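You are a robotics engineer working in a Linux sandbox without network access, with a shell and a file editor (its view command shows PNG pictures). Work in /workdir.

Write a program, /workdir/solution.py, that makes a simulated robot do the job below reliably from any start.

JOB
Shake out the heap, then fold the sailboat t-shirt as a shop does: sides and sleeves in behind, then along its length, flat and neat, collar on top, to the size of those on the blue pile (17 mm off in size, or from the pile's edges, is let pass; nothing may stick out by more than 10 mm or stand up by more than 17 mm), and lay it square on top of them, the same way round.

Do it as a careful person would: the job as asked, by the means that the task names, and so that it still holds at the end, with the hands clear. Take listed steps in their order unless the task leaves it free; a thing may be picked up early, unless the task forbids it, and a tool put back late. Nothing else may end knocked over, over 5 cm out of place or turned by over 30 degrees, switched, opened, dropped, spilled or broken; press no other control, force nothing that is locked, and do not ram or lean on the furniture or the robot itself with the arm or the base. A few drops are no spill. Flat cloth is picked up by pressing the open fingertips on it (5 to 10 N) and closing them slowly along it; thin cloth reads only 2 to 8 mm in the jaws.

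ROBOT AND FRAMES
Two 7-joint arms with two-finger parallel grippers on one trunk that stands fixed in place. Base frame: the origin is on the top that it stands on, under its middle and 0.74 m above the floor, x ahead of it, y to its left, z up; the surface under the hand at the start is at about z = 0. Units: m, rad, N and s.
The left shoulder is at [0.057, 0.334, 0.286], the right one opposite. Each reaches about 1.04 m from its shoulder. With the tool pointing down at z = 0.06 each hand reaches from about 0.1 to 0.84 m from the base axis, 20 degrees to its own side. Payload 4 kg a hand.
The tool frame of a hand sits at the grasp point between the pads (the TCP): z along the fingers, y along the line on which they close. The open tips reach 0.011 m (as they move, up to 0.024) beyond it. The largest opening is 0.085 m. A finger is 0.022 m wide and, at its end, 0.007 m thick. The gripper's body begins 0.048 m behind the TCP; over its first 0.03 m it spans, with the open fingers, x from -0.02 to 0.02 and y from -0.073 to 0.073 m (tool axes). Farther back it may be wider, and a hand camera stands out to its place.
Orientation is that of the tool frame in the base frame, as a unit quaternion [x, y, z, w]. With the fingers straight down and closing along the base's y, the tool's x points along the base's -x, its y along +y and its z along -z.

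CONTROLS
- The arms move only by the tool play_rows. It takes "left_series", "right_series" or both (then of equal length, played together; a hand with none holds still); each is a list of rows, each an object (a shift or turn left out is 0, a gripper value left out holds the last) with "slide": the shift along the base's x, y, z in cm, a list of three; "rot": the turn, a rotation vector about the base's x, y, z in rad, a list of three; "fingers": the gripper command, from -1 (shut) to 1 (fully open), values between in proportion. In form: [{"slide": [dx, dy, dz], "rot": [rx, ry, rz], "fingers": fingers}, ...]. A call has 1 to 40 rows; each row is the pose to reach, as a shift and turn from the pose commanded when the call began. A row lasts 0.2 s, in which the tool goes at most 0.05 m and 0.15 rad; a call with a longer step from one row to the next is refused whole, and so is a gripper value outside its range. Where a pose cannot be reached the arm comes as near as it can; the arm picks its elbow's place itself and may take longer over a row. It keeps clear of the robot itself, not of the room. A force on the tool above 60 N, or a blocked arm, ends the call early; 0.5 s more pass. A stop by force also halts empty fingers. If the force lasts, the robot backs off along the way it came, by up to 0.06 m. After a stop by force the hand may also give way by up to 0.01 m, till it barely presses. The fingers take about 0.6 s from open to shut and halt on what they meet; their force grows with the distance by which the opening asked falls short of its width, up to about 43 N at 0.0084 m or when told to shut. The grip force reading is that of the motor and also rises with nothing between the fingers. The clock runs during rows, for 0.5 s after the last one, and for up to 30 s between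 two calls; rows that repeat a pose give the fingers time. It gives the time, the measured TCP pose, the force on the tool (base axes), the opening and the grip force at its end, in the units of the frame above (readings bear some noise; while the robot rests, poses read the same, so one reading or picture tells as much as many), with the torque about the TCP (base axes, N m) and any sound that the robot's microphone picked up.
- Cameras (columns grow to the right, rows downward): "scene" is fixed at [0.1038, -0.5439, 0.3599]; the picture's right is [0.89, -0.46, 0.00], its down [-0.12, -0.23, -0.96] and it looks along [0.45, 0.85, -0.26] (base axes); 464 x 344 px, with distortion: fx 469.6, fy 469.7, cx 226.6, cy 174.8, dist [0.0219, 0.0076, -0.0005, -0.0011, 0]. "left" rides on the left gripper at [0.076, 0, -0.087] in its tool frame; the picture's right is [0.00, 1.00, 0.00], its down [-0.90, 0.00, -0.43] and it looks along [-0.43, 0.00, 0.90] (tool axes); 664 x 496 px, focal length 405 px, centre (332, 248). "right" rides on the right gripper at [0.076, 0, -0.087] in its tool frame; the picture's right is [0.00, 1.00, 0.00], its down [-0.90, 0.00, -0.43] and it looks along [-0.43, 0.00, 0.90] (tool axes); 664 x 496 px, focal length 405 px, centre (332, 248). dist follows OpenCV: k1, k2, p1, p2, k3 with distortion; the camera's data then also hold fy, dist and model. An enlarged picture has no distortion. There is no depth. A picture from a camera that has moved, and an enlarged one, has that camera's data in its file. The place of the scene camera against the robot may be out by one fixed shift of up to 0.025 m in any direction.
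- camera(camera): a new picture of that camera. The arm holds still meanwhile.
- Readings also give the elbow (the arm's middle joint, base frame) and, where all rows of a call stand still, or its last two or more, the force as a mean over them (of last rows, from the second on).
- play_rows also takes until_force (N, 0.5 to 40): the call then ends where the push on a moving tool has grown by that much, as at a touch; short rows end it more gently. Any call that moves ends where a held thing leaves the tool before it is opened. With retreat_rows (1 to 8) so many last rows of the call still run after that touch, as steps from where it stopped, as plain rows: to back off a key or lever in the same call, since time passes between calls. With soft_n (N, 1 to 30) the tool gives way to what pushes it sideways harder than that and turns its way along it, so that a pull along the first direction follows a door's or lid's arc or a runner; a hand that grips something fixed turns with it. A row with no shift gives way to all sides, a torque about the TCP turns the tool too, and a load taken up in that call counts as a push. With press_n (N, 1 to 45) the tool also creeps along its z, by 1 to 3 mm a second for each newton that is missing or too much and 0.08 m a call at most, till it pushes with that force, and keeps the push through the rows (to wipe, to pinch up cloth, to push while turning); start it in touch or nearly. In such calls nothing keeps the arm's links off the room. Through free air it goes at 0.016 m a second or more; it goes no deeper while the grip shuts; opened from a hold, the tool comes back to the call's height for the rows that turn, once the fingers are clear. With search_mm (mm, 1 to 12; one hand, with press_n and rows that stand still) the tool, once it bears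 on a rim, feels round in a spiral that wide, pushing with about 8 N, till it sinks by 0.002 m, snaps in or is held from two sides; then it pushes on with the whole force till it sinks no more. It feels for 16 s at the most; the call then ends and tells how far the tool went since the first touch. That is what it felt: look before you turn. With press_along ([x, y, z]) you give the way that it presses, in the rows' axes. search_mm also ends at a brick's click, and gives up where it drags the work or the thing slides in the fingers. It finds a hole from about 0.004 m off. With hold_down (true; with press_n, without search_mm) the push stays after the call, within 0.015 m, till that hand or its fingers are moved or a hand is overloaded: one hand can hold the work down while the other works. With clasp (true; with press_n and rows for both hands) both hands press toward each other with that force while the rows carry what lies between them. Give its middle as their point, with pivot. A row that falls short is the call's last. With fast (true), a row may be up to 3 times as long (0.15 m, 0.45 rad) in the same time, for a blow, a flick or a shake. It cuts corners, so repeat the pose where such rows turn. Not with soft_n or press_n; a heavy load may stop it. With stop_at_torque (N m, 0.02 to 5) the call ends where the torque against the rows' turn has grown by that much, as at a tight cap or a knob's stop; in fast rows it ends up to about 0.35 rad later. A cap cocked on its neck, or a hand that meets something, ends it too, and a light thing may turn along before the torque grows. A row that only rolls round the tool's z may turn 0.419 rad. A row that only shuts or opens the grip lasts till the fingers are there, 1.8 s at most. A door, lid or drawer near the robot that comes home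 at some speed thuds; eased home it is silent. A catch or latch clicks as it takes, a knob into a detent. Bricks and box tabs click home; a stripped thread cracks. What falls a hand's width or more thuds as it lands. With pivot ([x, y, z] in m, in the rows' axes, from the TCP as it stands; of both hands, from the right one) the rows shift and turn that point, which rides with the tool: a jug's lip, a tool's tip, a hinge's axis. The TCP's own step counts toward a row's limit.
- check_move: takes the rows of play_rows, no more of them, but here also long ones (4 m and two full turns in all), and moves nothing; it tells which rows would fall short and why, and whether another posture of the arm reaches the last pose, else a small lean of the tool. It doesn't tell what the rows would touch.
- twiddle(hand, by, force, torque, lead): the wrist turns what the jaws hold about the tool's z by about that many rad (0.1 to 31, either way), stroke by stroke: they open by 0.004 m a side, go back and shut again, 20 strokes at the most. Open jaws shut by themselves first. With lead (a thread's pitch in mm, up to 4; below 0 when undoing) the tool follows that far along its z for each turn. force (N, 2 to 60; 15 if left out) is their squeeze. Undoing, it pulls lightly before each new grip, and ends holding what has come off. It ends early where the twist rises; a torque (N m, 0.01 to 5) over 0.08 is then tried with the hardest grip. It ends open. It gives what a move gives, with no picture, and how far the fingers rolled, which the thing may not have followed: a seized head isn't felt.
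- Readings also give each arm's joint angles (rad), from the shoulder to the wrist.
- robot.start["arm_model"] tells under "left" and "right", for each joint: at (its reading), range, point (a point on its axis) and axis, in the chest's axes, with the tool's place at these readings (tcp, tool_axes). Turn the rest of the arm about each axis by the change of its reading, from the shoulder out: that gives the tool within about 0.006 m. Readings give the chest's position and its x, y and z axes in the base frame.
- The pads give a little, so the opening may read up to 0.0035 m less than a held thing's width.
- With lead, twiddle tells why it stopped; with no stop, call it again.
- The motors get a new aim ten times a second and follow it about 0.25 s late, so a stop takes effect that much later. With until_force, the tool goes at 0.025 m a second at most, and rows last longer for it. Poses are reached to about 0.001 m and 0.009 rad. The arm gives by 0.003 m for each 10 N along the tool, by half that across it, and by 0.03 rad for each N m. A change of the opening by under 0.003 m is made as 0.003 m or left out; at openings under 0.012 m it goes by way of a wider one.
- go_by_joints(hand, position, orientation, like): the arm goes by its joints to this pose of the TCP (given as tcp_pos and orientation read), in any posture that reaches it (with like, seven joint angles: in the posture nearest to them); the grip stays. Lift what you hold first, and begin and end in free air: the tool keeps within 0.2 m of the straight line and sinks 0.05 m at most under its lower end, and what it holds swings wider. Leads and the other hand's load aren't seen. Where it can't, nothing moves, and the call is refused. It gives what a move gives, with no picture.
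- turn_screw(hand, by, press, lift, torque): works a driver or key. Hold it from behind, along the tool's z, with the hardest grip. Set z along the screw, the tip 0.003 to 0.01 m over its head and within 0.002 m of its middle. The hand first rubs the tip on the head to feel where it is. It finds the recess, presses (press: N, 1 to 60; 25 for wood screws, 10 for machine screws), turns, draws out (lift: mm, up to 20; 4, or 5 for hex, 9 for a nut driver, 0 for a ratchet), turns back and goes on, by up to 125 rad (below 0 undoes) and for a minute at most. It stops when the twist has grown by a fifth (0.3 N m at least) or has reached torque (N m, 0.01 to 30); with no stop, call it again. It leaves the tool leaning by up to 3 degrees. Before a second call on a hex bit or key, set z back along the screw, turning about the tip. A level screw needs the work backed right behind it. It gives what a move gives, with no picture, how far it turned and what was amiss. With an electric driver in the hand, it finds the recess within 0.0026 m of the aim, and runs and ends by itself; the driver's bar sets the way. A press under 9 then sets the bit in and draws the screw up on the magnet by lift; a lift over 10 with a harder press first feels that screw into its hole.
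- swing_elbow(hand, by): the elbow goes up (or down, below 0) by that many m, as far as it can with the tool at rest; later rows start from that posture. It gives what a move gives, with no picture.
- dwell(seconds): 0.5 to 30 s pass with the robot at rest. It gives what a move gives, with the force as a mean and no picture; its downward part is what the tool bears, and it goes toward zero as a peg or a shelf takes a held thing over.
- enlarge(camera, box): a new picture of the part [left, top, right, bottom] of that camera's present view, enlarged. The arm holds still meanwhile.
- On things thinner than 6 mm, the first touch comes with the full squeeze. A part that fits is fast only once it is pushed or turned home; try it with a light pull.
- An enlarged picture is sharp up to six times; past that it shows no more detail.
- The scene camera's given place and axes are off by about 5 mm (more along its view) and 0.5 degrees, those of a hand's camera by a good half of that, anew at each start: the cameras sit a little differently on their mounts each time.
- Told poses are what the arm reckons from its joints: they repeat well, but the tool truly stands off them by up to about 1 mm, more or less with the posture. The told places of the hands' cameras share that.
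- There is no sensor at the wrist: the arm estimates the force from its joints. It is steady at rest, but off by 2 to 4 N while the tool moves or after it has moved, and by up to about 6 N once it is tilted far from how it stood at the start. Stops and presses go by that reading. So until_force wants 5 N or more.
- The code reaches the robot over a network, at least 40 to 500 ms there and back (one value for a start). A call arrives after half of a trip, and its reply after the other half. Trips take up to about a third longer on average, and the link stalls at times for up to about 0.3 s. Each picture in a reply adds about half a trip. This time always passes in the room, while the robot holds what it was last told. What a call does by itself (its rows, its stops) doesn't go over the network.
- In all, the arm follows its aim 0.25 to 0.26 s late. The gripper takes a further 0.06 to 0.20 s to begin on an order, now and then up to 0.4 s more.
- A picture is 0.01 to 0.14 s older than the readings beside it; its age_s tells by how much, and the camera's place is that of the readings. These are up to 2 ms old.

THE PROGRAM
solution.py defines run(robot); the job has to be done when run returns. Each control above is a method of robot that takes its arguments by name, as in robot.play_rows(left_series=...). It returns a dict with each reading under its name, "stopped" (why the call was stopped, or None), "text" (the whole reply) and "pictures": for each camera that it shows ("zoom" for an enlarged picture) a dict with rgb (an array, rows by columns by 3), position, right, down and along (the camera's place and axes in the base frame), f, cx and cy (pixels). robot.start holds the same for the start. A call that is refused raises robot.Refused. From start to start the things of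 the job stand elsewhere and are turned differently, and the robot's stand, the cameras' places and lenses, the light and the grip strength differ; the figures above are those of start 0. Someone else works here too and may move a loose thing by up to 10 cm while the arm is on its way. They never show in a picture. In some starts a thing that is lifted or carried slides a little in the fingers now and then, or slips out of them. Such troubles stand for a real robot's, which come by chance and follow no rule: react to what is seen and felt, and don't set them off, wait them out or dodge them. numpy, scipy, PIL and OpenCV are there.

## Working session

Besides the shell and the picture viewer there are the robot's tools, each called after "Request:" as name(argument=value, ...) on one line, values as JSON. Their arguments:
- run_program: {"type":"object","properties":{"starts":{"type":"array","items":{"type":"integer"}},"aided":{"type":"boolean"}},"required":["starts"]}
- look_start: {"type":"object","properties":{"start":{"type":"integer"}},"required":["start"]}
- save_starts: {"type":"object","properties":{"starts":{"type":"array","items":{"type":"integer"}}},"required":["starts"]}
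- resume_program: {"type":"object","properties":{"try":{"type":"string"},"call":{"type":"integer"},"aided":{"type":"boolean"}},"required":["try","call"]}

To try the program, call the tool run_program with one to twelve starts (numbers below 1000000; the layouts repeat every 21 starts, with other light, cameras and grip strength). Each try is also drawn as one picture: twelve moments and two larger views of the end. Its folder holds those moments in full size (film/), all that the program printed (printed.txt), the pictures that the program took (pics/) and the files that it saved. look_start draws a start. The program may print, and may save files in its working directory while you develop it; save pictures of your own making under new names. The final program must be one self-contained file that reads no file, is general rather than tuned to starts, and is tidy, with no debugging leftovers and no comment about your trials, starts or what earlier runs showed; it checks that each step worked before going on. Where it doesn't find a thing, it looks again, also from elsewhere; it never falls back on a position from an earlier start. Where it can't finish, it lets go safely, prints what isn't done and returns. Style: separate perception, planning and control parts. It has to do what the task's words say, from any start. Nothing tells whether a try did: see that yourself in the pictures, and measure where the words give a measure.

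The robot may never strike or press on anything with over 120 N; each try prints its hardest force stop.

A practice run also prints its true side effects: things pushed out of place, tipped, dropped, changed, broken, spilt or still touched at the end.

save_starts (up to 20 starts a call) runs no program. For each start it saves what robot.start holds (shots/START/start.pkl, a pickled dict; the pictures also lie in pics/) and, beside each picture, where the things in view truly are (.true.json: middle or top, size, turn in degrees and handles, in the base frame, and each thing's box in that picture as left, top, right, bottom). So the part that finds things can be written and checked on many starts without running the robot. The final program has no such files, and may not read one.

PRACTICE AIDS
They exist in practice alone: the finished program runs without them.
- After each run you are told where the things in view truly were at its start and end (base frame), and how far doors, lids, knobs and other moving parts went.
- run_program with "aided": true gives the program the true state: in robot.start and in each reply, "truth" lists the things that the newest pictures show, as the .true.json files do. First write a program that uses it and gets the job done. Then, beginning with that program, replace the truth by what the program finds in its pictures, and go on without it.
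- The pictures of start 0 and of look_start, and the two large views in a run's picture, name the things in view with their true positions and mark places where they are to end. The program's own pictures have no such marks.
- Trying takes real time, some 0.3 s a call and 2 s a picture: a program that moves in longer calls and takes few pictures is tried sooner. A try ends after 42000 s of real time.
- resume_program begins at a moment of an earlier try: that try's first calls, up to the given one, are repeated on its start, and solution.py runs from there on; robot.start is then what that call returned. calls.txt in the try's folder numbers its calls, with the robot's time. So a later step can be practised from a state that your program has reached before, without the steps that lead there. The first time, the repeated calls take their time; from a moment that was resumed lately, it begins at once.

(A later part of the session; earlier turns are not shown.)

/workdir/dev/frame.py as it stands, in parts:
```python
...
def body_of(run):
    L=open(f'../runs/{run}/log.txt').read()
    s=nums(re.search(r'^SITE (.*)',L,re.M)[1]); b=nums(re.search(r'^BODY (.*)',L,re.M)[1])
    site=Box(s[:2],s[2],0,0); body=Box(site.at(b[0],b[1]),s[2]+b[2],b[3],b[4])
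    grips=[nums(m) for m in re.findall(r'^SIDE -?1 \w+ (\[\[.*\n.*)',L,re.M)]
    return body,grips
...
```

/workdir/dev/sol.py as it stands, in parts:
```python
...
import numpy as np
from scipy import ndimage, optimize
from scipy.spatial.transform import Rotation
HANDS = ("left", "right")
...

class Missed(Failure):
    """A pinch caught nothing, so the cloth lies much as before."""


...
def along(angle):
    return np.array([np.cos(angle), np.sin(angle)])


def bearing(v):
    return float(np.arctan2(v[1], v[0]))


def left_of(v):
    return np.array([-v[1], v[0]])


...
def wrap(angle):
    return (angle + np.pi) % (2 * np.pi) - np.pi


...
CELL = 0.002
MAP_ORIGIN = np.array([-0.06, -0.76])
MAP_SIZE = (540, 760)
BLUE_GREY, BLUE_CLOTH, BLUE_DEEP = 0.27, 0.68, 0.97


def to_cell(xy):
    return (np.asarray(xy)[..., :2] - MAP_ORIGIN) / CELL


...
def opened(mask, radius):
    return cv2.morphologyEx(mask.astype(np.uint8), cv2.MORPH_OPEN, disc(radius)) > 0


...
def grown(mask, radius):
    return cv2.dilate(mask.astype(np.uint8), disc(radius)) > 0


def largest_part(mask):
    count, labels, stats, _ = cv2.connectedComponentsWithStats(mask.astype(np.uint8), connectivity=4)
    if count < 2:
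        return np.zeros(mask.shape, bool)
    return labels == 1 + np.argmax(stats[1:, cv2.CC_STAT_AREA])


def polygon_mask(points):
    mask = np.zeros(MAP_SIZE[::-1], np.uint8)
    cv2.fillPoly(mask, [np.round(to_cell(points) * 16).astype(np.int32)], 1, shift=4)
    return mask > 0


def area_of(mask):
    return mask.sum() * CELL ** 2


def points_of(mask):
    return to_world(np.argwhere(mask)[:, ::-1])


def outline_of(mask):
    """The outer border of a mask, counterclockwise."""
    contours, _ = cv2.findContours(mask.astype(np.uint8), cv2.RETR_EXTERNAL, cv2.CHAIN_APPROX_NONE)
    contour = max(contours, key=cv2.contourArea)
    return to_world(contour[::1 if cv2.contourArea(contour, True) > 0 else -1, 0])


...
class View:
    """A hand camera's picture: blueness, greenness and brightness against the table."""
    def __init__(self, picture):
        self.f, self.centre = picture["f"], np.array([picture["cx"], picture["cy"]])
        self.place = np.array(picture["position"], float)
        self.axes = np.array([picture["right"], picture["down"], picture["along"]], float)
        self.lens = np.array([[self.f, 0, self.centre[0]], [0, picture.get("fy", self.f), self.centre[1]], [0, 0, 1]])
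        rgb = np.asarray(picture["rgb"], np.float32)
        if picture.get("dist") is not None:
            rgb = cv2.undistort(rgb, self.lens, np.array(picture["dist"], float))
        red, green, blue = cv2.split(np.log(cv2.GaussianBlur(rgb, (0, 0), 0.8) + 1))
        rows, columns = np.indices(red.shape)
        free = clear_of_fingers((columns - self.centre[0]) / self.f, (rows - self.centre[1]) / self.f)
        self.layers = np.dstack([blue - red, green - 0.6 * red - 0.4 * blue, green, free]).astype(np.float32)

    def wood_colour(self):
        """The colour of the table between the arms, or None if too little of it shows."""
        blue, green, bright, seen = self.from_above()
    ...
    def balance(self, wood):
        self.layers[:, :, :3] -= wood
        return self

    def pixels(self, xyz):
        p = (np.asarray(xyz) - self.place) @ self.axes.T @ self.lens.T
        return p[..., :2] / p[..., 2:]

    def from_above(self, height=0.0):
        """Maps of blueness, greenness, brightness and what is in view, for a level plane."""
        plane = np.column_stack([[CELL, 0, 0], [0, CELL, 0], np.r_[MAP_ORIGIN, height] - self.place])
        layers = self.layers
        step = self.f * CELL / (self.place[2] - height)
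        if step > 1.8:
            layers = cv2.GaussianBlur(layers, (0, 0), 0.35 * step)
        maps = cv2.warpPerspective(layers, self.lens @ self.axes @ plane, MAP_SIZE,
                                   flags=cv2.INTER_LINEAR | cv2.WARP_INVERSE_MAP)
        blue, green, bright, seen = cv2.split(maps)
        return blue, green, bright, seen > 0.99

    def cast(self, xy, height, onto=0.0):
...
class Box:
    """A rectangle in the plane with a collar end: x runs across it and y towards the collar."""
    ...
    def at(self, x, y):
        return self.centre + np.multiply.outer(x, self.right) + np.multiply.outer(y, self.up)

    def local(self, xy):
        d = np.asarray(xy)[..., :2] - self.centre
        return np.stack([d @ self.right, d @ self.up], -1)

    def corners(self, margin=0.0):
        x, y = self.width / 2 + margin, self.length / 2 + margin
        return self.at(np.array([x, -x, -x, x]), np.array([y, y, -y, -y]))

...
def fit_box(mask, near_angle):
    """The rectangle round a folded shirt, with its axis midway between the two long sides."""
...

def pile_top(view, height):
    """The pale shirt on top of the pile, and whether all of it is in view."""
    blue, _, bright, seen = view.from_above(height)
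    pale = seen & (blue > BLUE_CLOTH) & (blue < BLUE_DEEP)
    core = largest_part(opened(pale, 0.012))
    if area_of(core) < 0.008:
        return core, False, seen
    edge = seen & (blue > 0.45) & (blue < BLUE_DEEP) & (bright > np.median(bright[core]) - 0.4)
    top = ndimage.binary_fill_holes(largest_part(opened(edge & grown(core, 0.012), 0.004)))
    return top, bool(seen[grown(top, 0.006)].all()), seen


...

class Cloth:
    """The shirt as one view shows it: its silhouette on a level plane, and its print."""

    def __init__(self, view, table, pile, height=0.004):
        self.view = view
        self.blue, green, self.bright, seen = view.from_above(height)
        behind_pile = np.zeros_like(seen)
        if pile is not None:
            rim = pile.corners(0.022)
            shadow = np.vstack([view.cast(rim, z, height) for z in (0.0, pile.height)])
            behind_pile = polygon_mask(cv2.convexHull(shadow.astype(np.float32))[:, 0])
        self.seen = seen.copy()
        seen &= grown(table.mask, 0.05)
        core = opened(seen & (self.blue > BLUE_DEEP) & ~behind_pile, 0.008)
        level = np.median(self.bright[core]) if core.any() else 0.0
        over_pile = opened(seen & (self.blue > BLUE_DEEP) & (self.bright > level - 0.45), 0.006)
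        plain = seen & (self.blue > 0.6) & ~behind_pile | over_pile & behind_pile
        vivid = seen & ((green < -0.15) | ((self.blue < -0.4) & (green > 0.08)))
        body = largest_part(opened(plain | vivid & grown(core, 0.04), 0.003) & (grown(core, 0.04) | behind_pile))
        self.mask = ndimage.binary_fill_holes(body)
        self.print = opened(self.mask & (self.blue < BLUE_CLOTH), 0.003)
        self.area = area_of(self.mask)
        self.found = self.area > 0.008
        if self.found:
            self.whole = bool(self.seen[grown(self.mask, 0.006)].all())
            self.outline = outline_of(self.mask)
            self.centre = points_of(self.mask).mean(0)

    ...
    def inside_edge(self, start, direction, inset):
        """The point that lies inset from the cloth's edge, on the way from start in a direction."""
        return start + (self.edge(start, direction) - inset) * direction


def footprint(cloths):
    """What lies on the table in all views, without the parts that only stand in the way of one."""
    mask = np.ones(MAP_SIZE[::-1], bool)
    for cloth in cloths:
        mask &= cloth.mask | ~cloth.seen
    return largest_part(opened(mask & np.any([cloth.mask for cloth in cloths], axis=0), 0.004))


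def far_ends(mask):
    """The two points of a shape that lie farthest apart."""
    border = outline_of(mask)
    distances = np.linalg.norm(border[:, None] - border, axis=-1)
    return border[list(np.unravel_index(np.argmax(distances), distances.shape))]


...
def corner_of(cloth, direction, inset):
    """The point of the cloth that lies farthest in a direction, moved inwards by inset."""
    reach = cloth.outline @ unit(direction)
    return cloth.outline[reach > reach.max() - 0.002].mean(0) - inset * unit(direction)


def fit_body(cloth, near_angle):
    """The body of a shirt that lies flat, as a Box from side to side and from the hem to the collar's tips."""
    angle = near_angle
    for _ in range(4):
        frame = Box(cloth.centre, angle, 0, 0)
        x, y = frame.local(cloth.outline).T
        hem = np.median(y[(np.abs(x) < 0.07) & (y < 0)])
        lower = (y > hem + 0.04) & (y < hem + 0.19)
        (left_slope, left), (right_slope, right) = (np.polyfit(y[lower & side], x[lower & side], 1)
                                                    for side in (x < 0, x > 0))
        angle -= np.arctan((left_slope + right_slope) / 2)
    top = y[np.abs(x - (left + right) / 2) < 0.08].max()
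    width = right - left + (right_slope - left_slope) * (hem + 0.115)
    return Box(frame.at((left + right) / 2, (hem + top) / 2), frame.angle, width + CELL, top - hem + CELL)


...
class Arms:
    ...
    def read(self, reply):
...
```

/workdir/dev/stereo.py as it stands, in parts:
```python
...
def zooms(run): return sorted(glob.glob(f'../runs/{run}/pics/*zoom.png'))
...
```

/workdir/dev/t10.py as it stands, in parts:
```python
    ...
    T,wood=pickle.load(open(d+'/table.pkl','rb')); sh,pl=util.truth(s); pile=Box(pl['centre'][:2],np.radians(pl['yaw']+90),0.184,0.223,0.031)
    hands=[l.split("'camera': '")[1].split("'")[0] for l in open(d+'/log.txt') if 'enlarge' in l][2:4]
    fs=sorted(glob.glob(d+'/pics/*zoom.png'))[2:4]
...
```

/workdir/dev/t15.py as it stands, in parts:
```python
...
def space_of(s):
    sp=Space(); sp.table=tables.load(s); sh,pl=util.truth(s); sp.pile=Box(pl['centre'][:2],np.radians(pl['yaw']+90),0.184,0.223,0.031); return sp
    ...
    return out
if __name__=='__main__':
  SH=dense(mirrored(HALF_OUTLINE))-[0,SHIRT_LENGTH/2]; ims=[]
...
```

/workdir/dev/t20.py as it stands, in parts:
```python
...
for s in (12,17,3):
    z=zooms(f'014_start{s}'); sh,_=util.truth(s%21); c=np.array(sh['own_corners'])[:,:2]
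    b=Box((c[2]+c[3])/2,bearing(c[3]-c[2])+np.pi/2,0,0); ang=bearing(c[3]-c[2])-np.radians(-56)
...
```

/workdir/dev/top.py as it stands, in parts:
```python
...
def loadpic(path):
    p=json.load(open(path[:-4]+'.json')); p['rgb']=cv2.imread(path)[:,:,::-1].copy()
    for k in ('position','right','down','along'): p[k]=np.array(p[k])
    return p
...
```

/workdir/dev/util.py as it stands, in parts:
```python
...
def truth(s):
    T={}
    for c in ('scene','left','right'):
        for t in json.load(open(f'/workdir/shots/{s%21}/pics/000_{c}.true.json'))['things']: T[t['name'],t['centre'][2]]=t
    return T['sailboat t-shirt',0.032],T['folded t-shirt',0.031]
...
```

View /tmp/a.png

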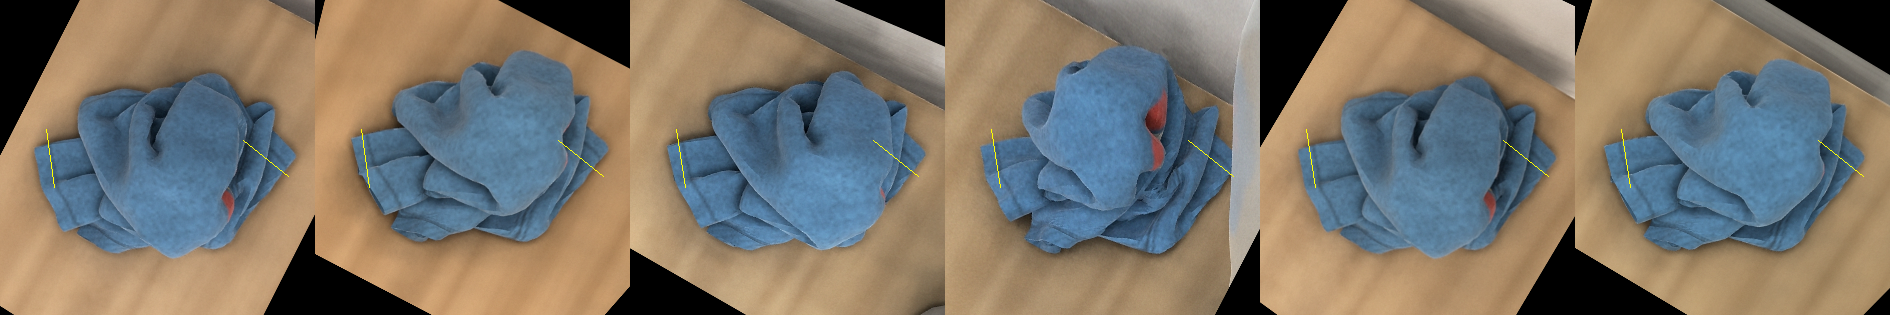

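```bash
cd /workdir/dev; python - <<'E'
import re
for s in (33,38,60,12,54,17):
    L=[l for l in open(f'../runs/014_start{s}/log.txt')]; out=[]
    for i,l in enumerate(L):
        if 'press_n' in l and 'press_along' in l:
            z=[m[2] for m in re.findall(r'[lr]:\[([-\d.]+), ([-\d.]+), ([-\d.]+)\]',l)]; z0=[m[2] for m in re.findall(r'[lr]:\[([-\d.]+), ([-\d.]+), ([-\d.]+)\]',L[i-1])]
            F=[f.split(',')[2].strip() for f in re.findall(r'F=\[(.*?)\]',l)]
            w=re.findall(r'w=([\d.]+) g=([\d.]+)',L[i+1]); out.append(f"z{'/'.join(z)} F{'/'.join(F)} w{'/'.join(a[0][3:] for a in w)} g{'/'.join(a[1].split('.')[0] for a in w)}")
    print(s,' | '.join(out))
E
grep -A2 press_along ../runs/014_start33/log.txt | tail -3 | sed -E 's/q=\[[^]]*\] e=\[[^]]*\]//g' | cut -c1-520; grep -E "real=" ../runs/014_start33/log.txt | awk '{for(i=1;i<=NF;i++) if($i~/^real=/){split($i,a,"="); if(a[2]>60) printf "%s %s %s; ",$1,$3,a[2]}}'
```

```text
33 z0.027/0.029 F7.5/8.8 w048/061 g34/21 | z0.029/0.027 F8.0/6.7 w045/026 g4/31 | z0.027/0.027 F7.7/6.1 w032/026 g12/28 | z0.026/0.027 F8.0/10.7 w029/035 g15/10 | z0.029/0.028 F8.5/2.7 w035/038 g38/33 | z0.028/0.029 F7.0/5.3 w038/061 g37/28
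38 z0.03/0.026 F8.1/5.6 w043/065 g23/7 | z0.027/0.026 F6.9/6.5 w024/043 g19/8 | z0.026/0.026 F7.9/7.7 w024/032 g41/13 | z0.026/0.027 F6.4/7.5 w016/024 g28/42 | z0.028/0.029 F5.2/5.3 w027/035 g41/29 | z0.03/0.031 F1.6/0.7 w057/041 g28/42
60 z0.026/0.029 F5.7/8.3 w068/068 g5/3 | z0.026/0.026 F8.3/6.5 w024/032 g15/7 | z0.027/0.027 F9.1/8.2 w044/024 g23/23 | z0.026/0.026 F7.4/6.9 w032/024 g17/23 | z0.028/0.028 F5.3/3.6 w036/020 g3/15 | z0.029/0.029 F2.2/4.4 w084/080 g16/22
12 z0.026/0.028 F7.6/8.2 w053/067 g26/11 | z0.026/0.026 F7.6/6.1 w027/027 g26/10 | z0.026/0.028 F7.4/9.0 w027/023 g26/26 | z0.025/0.027 F8.1/6.6 w021/027 g26/22 | z0.029/0.028 F6.7/4.8 w032/023 g26/23 | z0.028/0.03 F5.2/4.5 w076/063 g19/21
54 z0.026/0.029 F7.4/9.6 w064/070 g6/10 | z0.026/0.027 F7.5/6.2 w026/026 g35/33 | z0.027/0.027 F5.7/8.8 w026/016 g28/36 | z0.025/0.027 F7.8/4.4 w032/026 g26/11 | z0.028/0.028 F3.5/3.2 w016/032 g35/6 | z0.032/0.026 F1.8/7.7 w064/067 g29/30
17 z0.032/0.027 F8.2/8.2 w053/064 g35/3 | z0.026/0.026 F7.2/5.9 w036/025 g12/16 | z0.026/0.027 F5.5/6.0 w036/036 g4/7 | z0.027/0.026 F6.5/9.2 w031/020 g35/35 | z0.03/0.03 F4.8/6.6 w031/000 g18/28 | z0.028/0.029 F5.2/4.3 w028/000 g34/27
#116 play_rows n=6 {'press_n': 7.0, 'press_along': [0, 0, -1]} real=108 t=178.9 l:[0.274, -0.065, 0.028] w=0.0163 g=1.8 F=[0.4, 3.1, 7.0]  r:[0.389, -0.156, 0.029] w=0.0166 g=2.4 F=[-0.7, 0.8, 5.3] 
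#117 play_rows n=2 {} real=80 t=180.3 l:[0.274, -0.068, 0.031] w=0.0038 g=37.5 F=[0.1, 2.5, 10.8]  r:[0.388, -0.156, 0.031] w=0.0061 g=28.1 F=[-4.1, -1.5, 6.5] 
#118 check_move n=40 {} real=5 t=None
#25 n=7 110; #26 n=2 94; #28 n=19 277; #29 n=10 143; #31 n=15 181; #43 n=5 75; #46 n=28 208; #47 n=10 76; #49 n=21 169; #64 n=12 117; #79 n=12 109; #101 n=18 164; #102 n=5 78; #116 n=6 108; #117 n=2 80; #119 n=40 457; #121 n=4 72; 
```

```bash
cd /workdir && cp -r src src_v1 && python - <<'E'
import re
p='src/b_perception.py'; s=open(p).read()
s=s.replace('''        self.layers = np.dstack([blue - red, green - 0.6 * red - 0.4 * blue, green, free]).astype(np.float32)
''','''        self.layers = np.dstack([blue - red, green - 0.6 * red - 0.4 * blue, green, free]).astype(np.float32)
        weave = (red + green + blue - cv2.GaussianBlur(red + green + blue, (0, 0), 5)) / 3
        self.weave = free * weave / np.sqrt(cv2.GaussianBlur(weave ** 2, (0, 0), 5) + 2e-5)
''')
s=s.replace('''    def pixels(self, xyz):
        p = (np.asarray(xyz) - self.place) @ self.axes.T @ self.lens.T
        return p[..., :2] / p[..., 2:]

    def from_above(self, height=0.0):
        """Maps of blueness, greenness, brightness and what is in view, for a level plane."""
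        plane = np.column_stack([[CELL, 0, 0], [0, CELL, 0], np.r_[MAP_ORIGIN, height] - self.place])
        layers = self.layers
        step = self.f * CELL / (self.place[2] - height)
        if step > 1.8:
            layers = cv2.GaussianBlur(layers, (0, 0), 0.35 * step)
        maps = cv2.warpPerspective(layers, self.lens @ self.axes @ plane, MAP_SIZE,
                                   flags=cv2.INTER_LINEAR | cv2.WARP_INVERSE_MAP)
        blue, green, bright, seen = cv2.split(maps)
        return blue, green, bright, seen > 0.99
''','''    def redrawn(self, layers, origin, cell, size, height):
        plane = np.column_stack([[cell, 0, 0], [0, cell, 0], np.r_[origin, height] - self.place])
        return cv2.warpPerspective(layers, self.lens @ self.axes @ plane, size, flags=cv2.INTER_LINEAR | cv2.WARP_INVERSE_MAP)

    def from_above(self, height=0.0):
        """Maps of blueness, greenness, brightness and what is in view, for a level plane."""
        step = self.f * CELL / (self.place[2] - height)
        layers = cv2.GaussianBlur(self.layers, (0, 0), 0.35 * step) if step > 1.8 else self.layers
        blue, green, bright, seen = cv2.split(self.redrawn(layers, MAP_ORIGIN, CELL, MAP_SIZE, height))
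        return blue, green, bright, seen > 0.99
''')
a=s.index('def pile_top(view'); b=s.index('class Cloth:')
s=s[:a]+'''def relief(views, places):
    """The surface's height at places, from where the weave matches in two views; NaN where it does not."""
    origin, cell, heights = places.min(0) - 0.01, 0.001, np.arange(0.0, 0.14, 0.001)
    columns, rows = np.round((places - origin) / cell).astype(int).T
    size = (int(columns.max()) + 10, int(rows.max()) + 10)
    matches = []
    for height in heights:
        a, b = (view.redrawn(view.weave, origin, cell, size, height) for view in views)
        ab, aa, bb = (cv2.GaussianBlur(product, (0, 0), 4)[rows, columns] for product in (a * b, a * a, b * b))
        matches.append(ab / np.sqrt(aa * bb + 1e-3))
    return np.where(np.max(matches, axis=0) > 0.6, heights[np.argmax(matches, axis=0)], np.nan)


def pile_top(view, height):
    """The pale shirt on top of the pile, and whether all of it is in view."""
    blue, _, bright, seen = view.from_above(height)
    pale = seen & (blue > BLUE_CLOTH) & (blue < BLUE_DEEP)
    core = largest_part(opened(pale, 0.012))
    if area_of(core) < 0.008:
        return core, False
    edge = seen & (blue > 0.45) & (blue < BLUE_DEEP) & (bright > np.median(bright[core]) - 0.4)
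    top = ndimage.binary_fill_holes(largest_part(opened(edge & grown(core, 0.012), 0.004)))
    return top, bool(seen[grown(top, 0.006)].all())


def fit_pile(views):
    """The pile as a Box, from two views of it from above; None if they do not show it whole."""
    top, whole = pile_top(views[0], 0.03)
    if not whole or area_of(top) < 0.02:
        return None
    heights = relief(views, points_of(~grown(~top, 0.025))[::7])
    if np.isfinite(heights).mean() < 0.2:
        return None
    height = float(np.nanmedian(heights)) + RELIEF_BIAS
    top, _ = pile_top(views[0], height - ROUNDED_EDGE)
    _, sides, degrees = cv2.minAreaRect(to_cell(outline_of(top)).astype(np.float32))
    box = fit_box(top, np.radians(degrees + (90 if sides[0] < sides[1] else 0)))
    y = box.local(points_of(top))[:, 1]
    collar_ahead = np.sum(y > box.length / 2 - 0.02) < np.sum(y < 0.02 - box.length / 2)
    return Box(box.centre, wrap(box.angle + (0 if collar_ahead else np.pi)),
               box.width + SHADED_RIM, box.length + SHADED_RIM, height)


'''+s[b:]
s=s.replace('''BLUE_GREY, BLUE_CLOTH, BLUE_DEEP = 0.27, 0.68, 0.97
''','''BLUE_GREY, BLUE_CLOTH, BLUE_DEEP = 0.27, 0.68, 0.97
RELIEF_BIAS, ROUNDED_EDGE, SHADED_RIM = 0.003, 0.011, 0.006
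SHIRT_WIDTH, SHIRT_LENGTH = 0.32, 0.44
''')
s=s.replace("rim = pile.corners(0.022)","rim = pile.corners(0.019)")
s=s.replace('''        self.found = self.area > 0.008
''','''        self.found = self.area > 0.008
        self.face_up = area_of(self.print) > 0.0015
        self.whole = False
''')
s=s.replace('''        return start + (self.edge(start, direction) - inset) * direction
''','''        return start + (self.edge(start, direction) - inset) * direction

    def reaches(self, frame, side, heights):
        """How far the cloth reaches from a frame's middle line to one side, at heights along it."""
        return np.array([self.edge(frame.at(0.0, y), side * frame.right) for y in heights])

    def changes(self, view, place):
        """Round a place: the share of the cloth that a close view no longer shows, and of the bare top now covered."""
        blue, _, _, seen = view.from_above(self.height)
        near = seen & polygon_mask(place + 0.04 * along(np.arange(12) * np.pi / 6).T)
        cloth, bare = near & ~grown(~self.mask, 0.006), near & ~grown(self.mask, 0.006)
        return (blue[cloth] < 0.6).sum() / (cloth.sum() + 10), (blue[bare] > BLUE_DEEP).sum() / (bare.sum() + 10)
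''')
s=s.replace('''        self.view = view
        self.blue, green''','''        self.height = height
        self.blue, green''')
a=s.index('def fit_body(')
s=s[:a]+'''def find_hem(cloth):
    """A straight edge as wide as the shirt, with square corners: those corners and the way from it into the cloth."""
    found = []
    for angle in np.radians(np.arange(0, 360, 10)):
        up = along(angle)
        right, left = (corner_of(cloth, side * left_of(up) - up, 0.0) for side in (-1, 1))
        width = np.linalg.norm(right - left)
        frame = Box((right + left) / 2, bearing(left_of(right - left)), 0, 0)
        if abs(wrap(frame.angle - angle)) > 0.15 or not SHIRT_WIDTH - 0.06 < width < SHIRT_WIDTH + 0.03:
            continue
        hem = [cloth.edge(frame.at(x, 0.05), -frame.up) - 0.05 for x in np.linspace(-0.11, 0.11, 9)]
        sides = np.array([cloth.reaches(frame, side, (0.04, 0.07, 0.1)) for side in (1, -1)]) - width / 2
        found.append((np.abs(hem).mean() + 0.5 * np.abs(sides).mean(), frame))
    misfit, frame = min(found, key=lambda item: item[0], default=(1.0, None))
    if misfit > 0.022:
        return None
    return [corner_of(cloth, side * frame.right - frame.up, 0.008) for side in (1, -1)], frame.up


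def fit_body(cloth, near_angle, straight=0.19):
    """A shirt that lies flat, as a Box from hem to collar; its sides are straight up to that far from the hem."""
    angle = near_angle
    for _ in range(4):
        frame = Box(cloth.centre, angle, 0, 0)
        x, y = frame.local(cloth.outline).T
        hem = np.median(y[(np.abs(x) < 0.07) & (y < 0)])
        heights = hem + np.linspace(0.03, straight, 17)
        right, left = (cloth.reaches(frame, side, heights) for side in (1, -1))
        angle -= np.arctan(stats.theilslopes((right - left) / 2, heights)[0])
    middle = np.median(right - left) / 2
    top = y[np.abs(x - middle) < 0.08].max()
    return Box(frame.at(middle, (hem + top) / 2), frame.angle, np.median(right + left), top - hem + CELL)


def lies_flat(cloth, body):
    """Whether the silhouette is that of the whole body, with the collar in the middle."""
    shoulders = [cloth.edge(body.at(x, 0.0), body.up) - body.length / 2 for x in (-0.11, 0.11)]
    chest = [cloth.reaches(body, side, (0.0, 0.06, 0.12)).min() for side in (1, -1)]
    return (abs(body.width - SHIRT_WIDTH) < 0.02 and abs(body.length - SHIRT_LENGTH) < 0.022
            and min(shoulders) > -0.06 and abs(shoulders[0] - shoulders[1]) < 0.022 and min(chest) > 0.14)
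'''
s=s.replace("count, labels, stats, _ = cv2.connectedComponentsWithStats(mask.astype(np.uint8), connectivity=4)","count, labels, sizes, _ = cv2.connectedComponentsWithStats(mask.astype(np.uint8), connectivity=4)").replace("np.argmax(stats[1:, cv2.CC_STAT_AREA])","np.argmax(sizes[1:, cv2.CC_STAT_AREA])")
open(p,'w').write(s)
p='src/a_base.py'; s=open(p).read()
s=s.replace("from scipy import ndimage, optimize","from scipy import ndimage, stats")
s=s.replace('''class Missed(Failure):
    """A pinch caught nothing, so the cloth lies much as before."""''','''class Missed(Failure):
    """The cloth was not caught or not where it had been seen; it lies much as before."""''')
open(p,'w').write(s)
E
cd dev; cat build.py; python build.py; cat > t21.py <<'E'
from sol import *
import sol,tables,util,glob
from t15 import space_of
from stereo import zooms
from top import loadpic
np.set_printoptions(precision=3,suppress=True)
def views(run):
    fs=sorted(glob.glob(f'../runs/{run}/pics/*.png'))[3:]; sv=[View(loadpic(f)) for f in fs[:2]]; wood=[v.wood_colour() for v in sv]
    hs=[l.split("'camera': '")[1].split("'")[0] for l in open(f'../runs/{run}/log.txt') if l.startswith('#') and ' enlarge ' in l]
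    return [View(loadpic(f)).balance(wood[HANDS.index(h)]) for f,h in zip(zooms(run),hs)]
if __name__=='__main__':
  for s in (12,33,54,75,18,39,60,81,17,38,59,3):
    sp=space_of(s%21); sp.pile.height=0.042; V=views(f'014_start{s}'); C=[Cloth(v,sp.table,sp.pile) for v in V[:6]]
    m=footprint(C[:2]); e=far_ends(m); c=np.array(util.truth(s%21)[0]['own_corners'])[:,:2]
    if np.linalg.norm(e[0]-c[2])>0.1: e=e[::-1]
    P=points_of(m); out=[f'{s} ends',np.array([(np.linalg.norm(P-x,axis=1)<r).sum() for r in(0.05,0.08) for x in e]),np.array([np.linalg.norm(P.mean(0)-x) for x in e])]
    for k in(0,2,3,4,5):
        h=find_hem(C[k]); out.append(f'|{k}:'+('-' if h is None else 'hem%.3f'%np.linalg.norm(h[0][0]-h[0][1]))+' p%.0f'%(area_of(C[k].print)*1e4))
        if h and k in(2,3): b=fit_body(C[k],bearing(h[1])); out.append('%.3f %.3f %s'%(b.width,b.length,lies_flat(C[k],b)))
    print(*out)
E
python t21.py
```

```text
import glob,sys
def source(): return ''.join(open(f).read() for f in sorted(glob.glob('/workdir/src/[a-z]_*.py')))
if __name__=='__main__':
    open('/workdir/dev/sol.py','w').write(source())
12 ends [ 561  655 1501 1520] [0.12  0.118] |0:- p2 |2:hem0.297 p21 0.325 0.286 False |3:hem0.283 p0 0.312 0.443 True |4:- p0 |5:- p0
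33 ends [ 554  640 1482 1519] [0.12  0.118] |0:- p2 |2:hem0.294 p0 0.321 0.271 False |3:hem0.300 p0 0.321 0.440 True |4:- p0 |5:- p0
54 ends [ 555  649 1505 1565] [0.121 0.119] |0:- p2 |2:hem0.302 p22 0.327 0.284 False |3:hem0.285 p0 0.312 0.446 True |4:- p0 |5:- p0
75 ends [ 525  615 1485 1523] [0.121 0.12 ] |0:- p2 |2:hem0.298 p2 0.327 0.247 False |3:hem0.298 p0 0.323 0.449 True |4:- p0 |5:- p0
18 ends [ 560  649 1512 1545] [0.121 0.119] |0:- p2 |2:hem0.295 p14 0.318 0.235 False |3:hem0.303 p0 0.294 0.365 False |4:hem0.304 p0 |5:hem0.314 p0
39 ends [ 547  622 1500 1514] [0.122 0.121] |0:- p2 |2:hem0.300 p20 0.325 0.282 False |3:hem0.294 p0 0.317 0.442 True |4:hem0.255 p0 |5:- p0
60 ends [ 548  623 1493 1509] [0.121 0.12 ] |0:- p2 |2:hem0.298 p0 0.323 0.287 False |3:hem0.304 p0 0.320 0.442 True |4:- p0 |5:- p0
81 ends [ 565  643 1527 1551] [0.122 0.121] |0:- p2 |2:hem0.297 p20 0.323 0.286 False |3:hem0.298 p0 0.320 0.439 True |4:- p0 |5:- p0
17 ends [ 542  735 1473 1659] [0.123 0.116] |0:- p0 |2:hem0.291 p11 0.322 0.245 False |3:hem0.295 p0 0.323 0.445 True |4:- p0 |5:- p0
38 ends [ 561  746 1484 1682] [0.121 0.114] |0:- p0 |2:hem0.295 p0 0.321 0.276 False |3:hem0.306 p0 0.327 0.437 True |4:- p0 |5:- p0
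59 ends [ 557  712 1481 1624] [0.123 0.117] |0:- p0 |2:hem0.291 p11 0.321 0.241 False |3:hem0.309 p0 0.311 0.326 False |4:hem0.310 p0 |5:hem0.320 p0
3 ends [ 593  626 1541 1504] [0.12  0.121] |0:- p2 |2:hem0.292 p22 0.318 0.280 False |3:hem0.291 p0 0.320 0.439 False |4:hem0.268 p0 |5:- p0
```

```bash
cd /workdir && ls && ls src dev && wc -l src/*.py && cat src/a_base.py
```

```text
dev
pics
runs
shots
solution.py
src
src_v1
start0
view
dev:
__pycache__
build.py
exp1.py
exp2.py
exp3.py
exp4.py
exp5.py
exp6.py
frame.py
lib0.py
logger.py
mock.py
rows.py
sheet.py
sol.py
stereo.py
t1.py
t10.py
t11.py
t12.py
t13.py
t14.py
t15.py
t16.py
t17.py
t18.py
t19.py
t2.py
t20.py
t21.py
t3.py
t4.py
t5.py
t6.py
t7.py
t8.py
t9.py
tables.py
top.py
topv.py
util.py
xp.py

src:
__pycache__
a_base.py
b_perception.py
c_space.py
d_plan.py
e_control.py
f_job.py
  135 src/a_base.py
  371 src/b_perception.py
  226 src/c_space.py
  205 src/d_plan.py
  184 src/e_control.py
   73 src/f_job.py
 1194 total
import itertools
import re

import cv2
import numpy as np
from scipy import ndimage, stats
from scipy.spatial.transform import Rotation

HANDS = ("left", "right")
OTHER = {"left": "right", "right": "left"}
UP = np.array([0.0, 0.0, 1.0])


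class Failure(Exception):
    """A step did not work; the text says what."""


class Blocked(Failure):
    """The arms cannot make a move."""


class Missed(Failure):
    """The cloth was not caught or not where it had been seen; it lies much as before."""


def unit(v):
    v = np.asarray(v, float)
    return v / max(np.linalg.norm(v), 1e-9)


def along(angle):
    return np.array([np.cos(angle), np.sin(angle)])


def bearing(v):
    return float(np.arctan2(v[1], v[0]))


def left_of(v):
    return np.array([-v[1], v[0]])


def rotated(v, angle):
    return np.cos(angle) * v + np.sin(angle) * left_of(v)


def wrap(angle):
    return (angle + np.pi) % (2 * np.pi) - np.pi


# ----------------------------------------------------------------------------
# The robot's geometry
#
# A hand's pose is [x, y, z, heading, lean x, lean y]: the place of the shut
# fingertips, the direction in which the hand camera stands out, and the tilt
# (rad) that moves the wrist that way from straight above the tips.
# ----------------------------------------------------------------------------

SHOULDER = {"left": np.array([0.06, 0.33, 0.286]), "right": np.array([0.06, -0.33, 0.286])}
UPPER_ARM, FOREARM, WRIST_TO_TCP, TCP_TO_TIP = 0.4208, 0.3143, 0.3095, 0.024
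FULL_OPENING = 0.085
CAMERA_PLACE = np.array([0.076, 0.0, -0.087])
CAMERA_AXES = np.array([[0.0, 1.0, 0.0], [-0.903, 0.0, -0.43], [-0.43, 0.0, 0.903]])
# Balls that cover a hand: x, y, z in the tool frame, and radius.
HAND_BALLS = np.array([
    [0, 0, 0.005, 0.022], [0, 0.035, -0.05, 0.028], [0, -0.035, -0.05, 0.028],
    [0, 0, -0.10, 0.045], [0.078, 0, -0.095, 0.035], [0, 0, -0.16, 0.05],
    [0, 0, -0.235, 0.048], [0, 0, -WRIST_TO_TCP, 0.055]])


def pose(xy, z, heading, lean=(0.0, 0.0)):
    return np.array([xy[0], xy[1], z, heading, lean[0], lean[1]], float)


def tool_frames(poses):
    """TCP positions and orientation matrices of an array of poses."""
    poses = np.atleast_2d(poses)
    c, s, zero = np.cos(poses[:, 3]), np.sin(poses[:, 3]), np.zeros(len(poses))
    upright = np.stack([c, s, zero, s, -c, zero, zero, zero, zero - 1], 1).reshape(-1, 3, 3)
    axes = Rotation.from_rotvec(np.stack([-poses[:, 5], poses[:, 4], zero], 1)).as_matrix() @ upright
    return poses[:, :3] - TCP_TO_TIP * axes[:, :, 2], axes


def pose_of(tcp, axes, near_heading):
    """The pose of a tool frame, with the heading unwound to lie near the one given."""
    back = -axes[:, 2]
    lean = unit(back[:2]) * np.arccos(np.clip(back[2], -1, 1))
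    x_axis = Rotation.from_rotvec([lean[1], -lean[0], 0]).apply(axes[:, 0])
    heading = near_heading + wrap(bearing(x_axis) - near_heading)
    return np.r_[tcp + TCP_TO_TIP * axes[:, 2], heading, lean]


class Postures:
    """An arm's elbow-up postures at an array of poses."""

    def __init__(self, hand, poses):
        poses = np.atleast_2d(poses)
        self.hand, shoulder = hand, SHOULDER[hand]
        self.tcp, self.axes = tool_frames(poses)
        self.wrist = self.tcp - WRIST_TO_TCP * self.axes[:, :, 2]
        reach = self.wrist - shoulder
        span = np.linalg.norm(reach, axis=1)
        self.azimuth = np.arctan2(reach[:, 1], reach[:, 0])
        out = np.stack([np.cos(self.azimuth), np.sin(self.azimuth), 0 * span], 1)
        spread = np.arccos(np.clip((UPPER_ARM ** 2 + span ** 2 - FOREARM ** 2) / (2 * UPPER_ARM * span), -1, 1))
        self.pitch = np.arccos(reach[:, 2] / span) - spread
        self.bend = np.arccos(np.clip((span ** 2 - UPPER_ARM ** 2 - FOREARM ** 2) / (2 * UPPER_ARM * FOREARM), -1, 1))
        self.elbow = shoulder + UPPER_ARM * (np.sin(self.pitch)[:, None] * out + np.cos(self.pitch)[:, None] * UP)
        slope = (self.pitch + self.bend)[:, None]
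        across = np.cross(UP, out)
        forearm = np.stack([np.cos(slope) * out - np.sin(slope) * UP, across,
                            np.sin(slope) * out + np.cos(slope) * UP], 1)
        local = forearm @ self.axes
        self.twist = np.arctan2(local[:, 1, 2], local[:, 0, 2])
        self.flex = np.arccos(np.clip(local[:, 2, 2], -1, 1))
        plain_roll = poses[:, 3] - self.azimuth
        self.roll = plain_roll + wrap(np.arctan2(local[:, 2, 1], local[:, 2, 0]) - plain_roll)
        # Room left to the nearest limit, in metres; a radian counts as 0.2 m.
        self.slack = np.min([span - 0.25, 0.724 - span, 0.2 * (2.0 - self.flex), 0.2 * (self.flex - 0.2),
                             0.2 * (2.85 - np.abs(self.roll)), 0.2 * (2.4 - np.abs(self.azimuth)),
                             0.2 * (2.0 - np.abs(self.twist)), 0.2 * self.pitch], axis=0)

    def joints(self):
        """Joint angles of the first posture."""
        side = -1 if self.hand == "left" else 1
        return [float(a[0]) for a in (side * self.azimuth, self.pitch, 0 * self.pitch, self.bend,
                                      -side * self.twist, self.flex, side * self.roll)]

    def balls(self):
        """Centres (pose, ball, xyz) and radii of balls that cover the hand, then the arm."""
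        hand = self.tcp[:, None] + np.einsum("nij,kj->nki", self.axes, HAND_BALLS[:, :3])
        shoulder = SHOULDER[self.hand]
        arm = [self.wrist + t * (self.elbow - self.wrist) for t in (0.25, 0.5, 0.75, 1.0)]
        arm += [shoulder + t * (self.elbow - shoulder) for t in (0.75, 0.5, 0.25)]
        return np.concatenate([hand, np.stack(arm, 1)], 1), np.r_[HAND_BALLS[:, 3], [0.055] * len(arm)]
```

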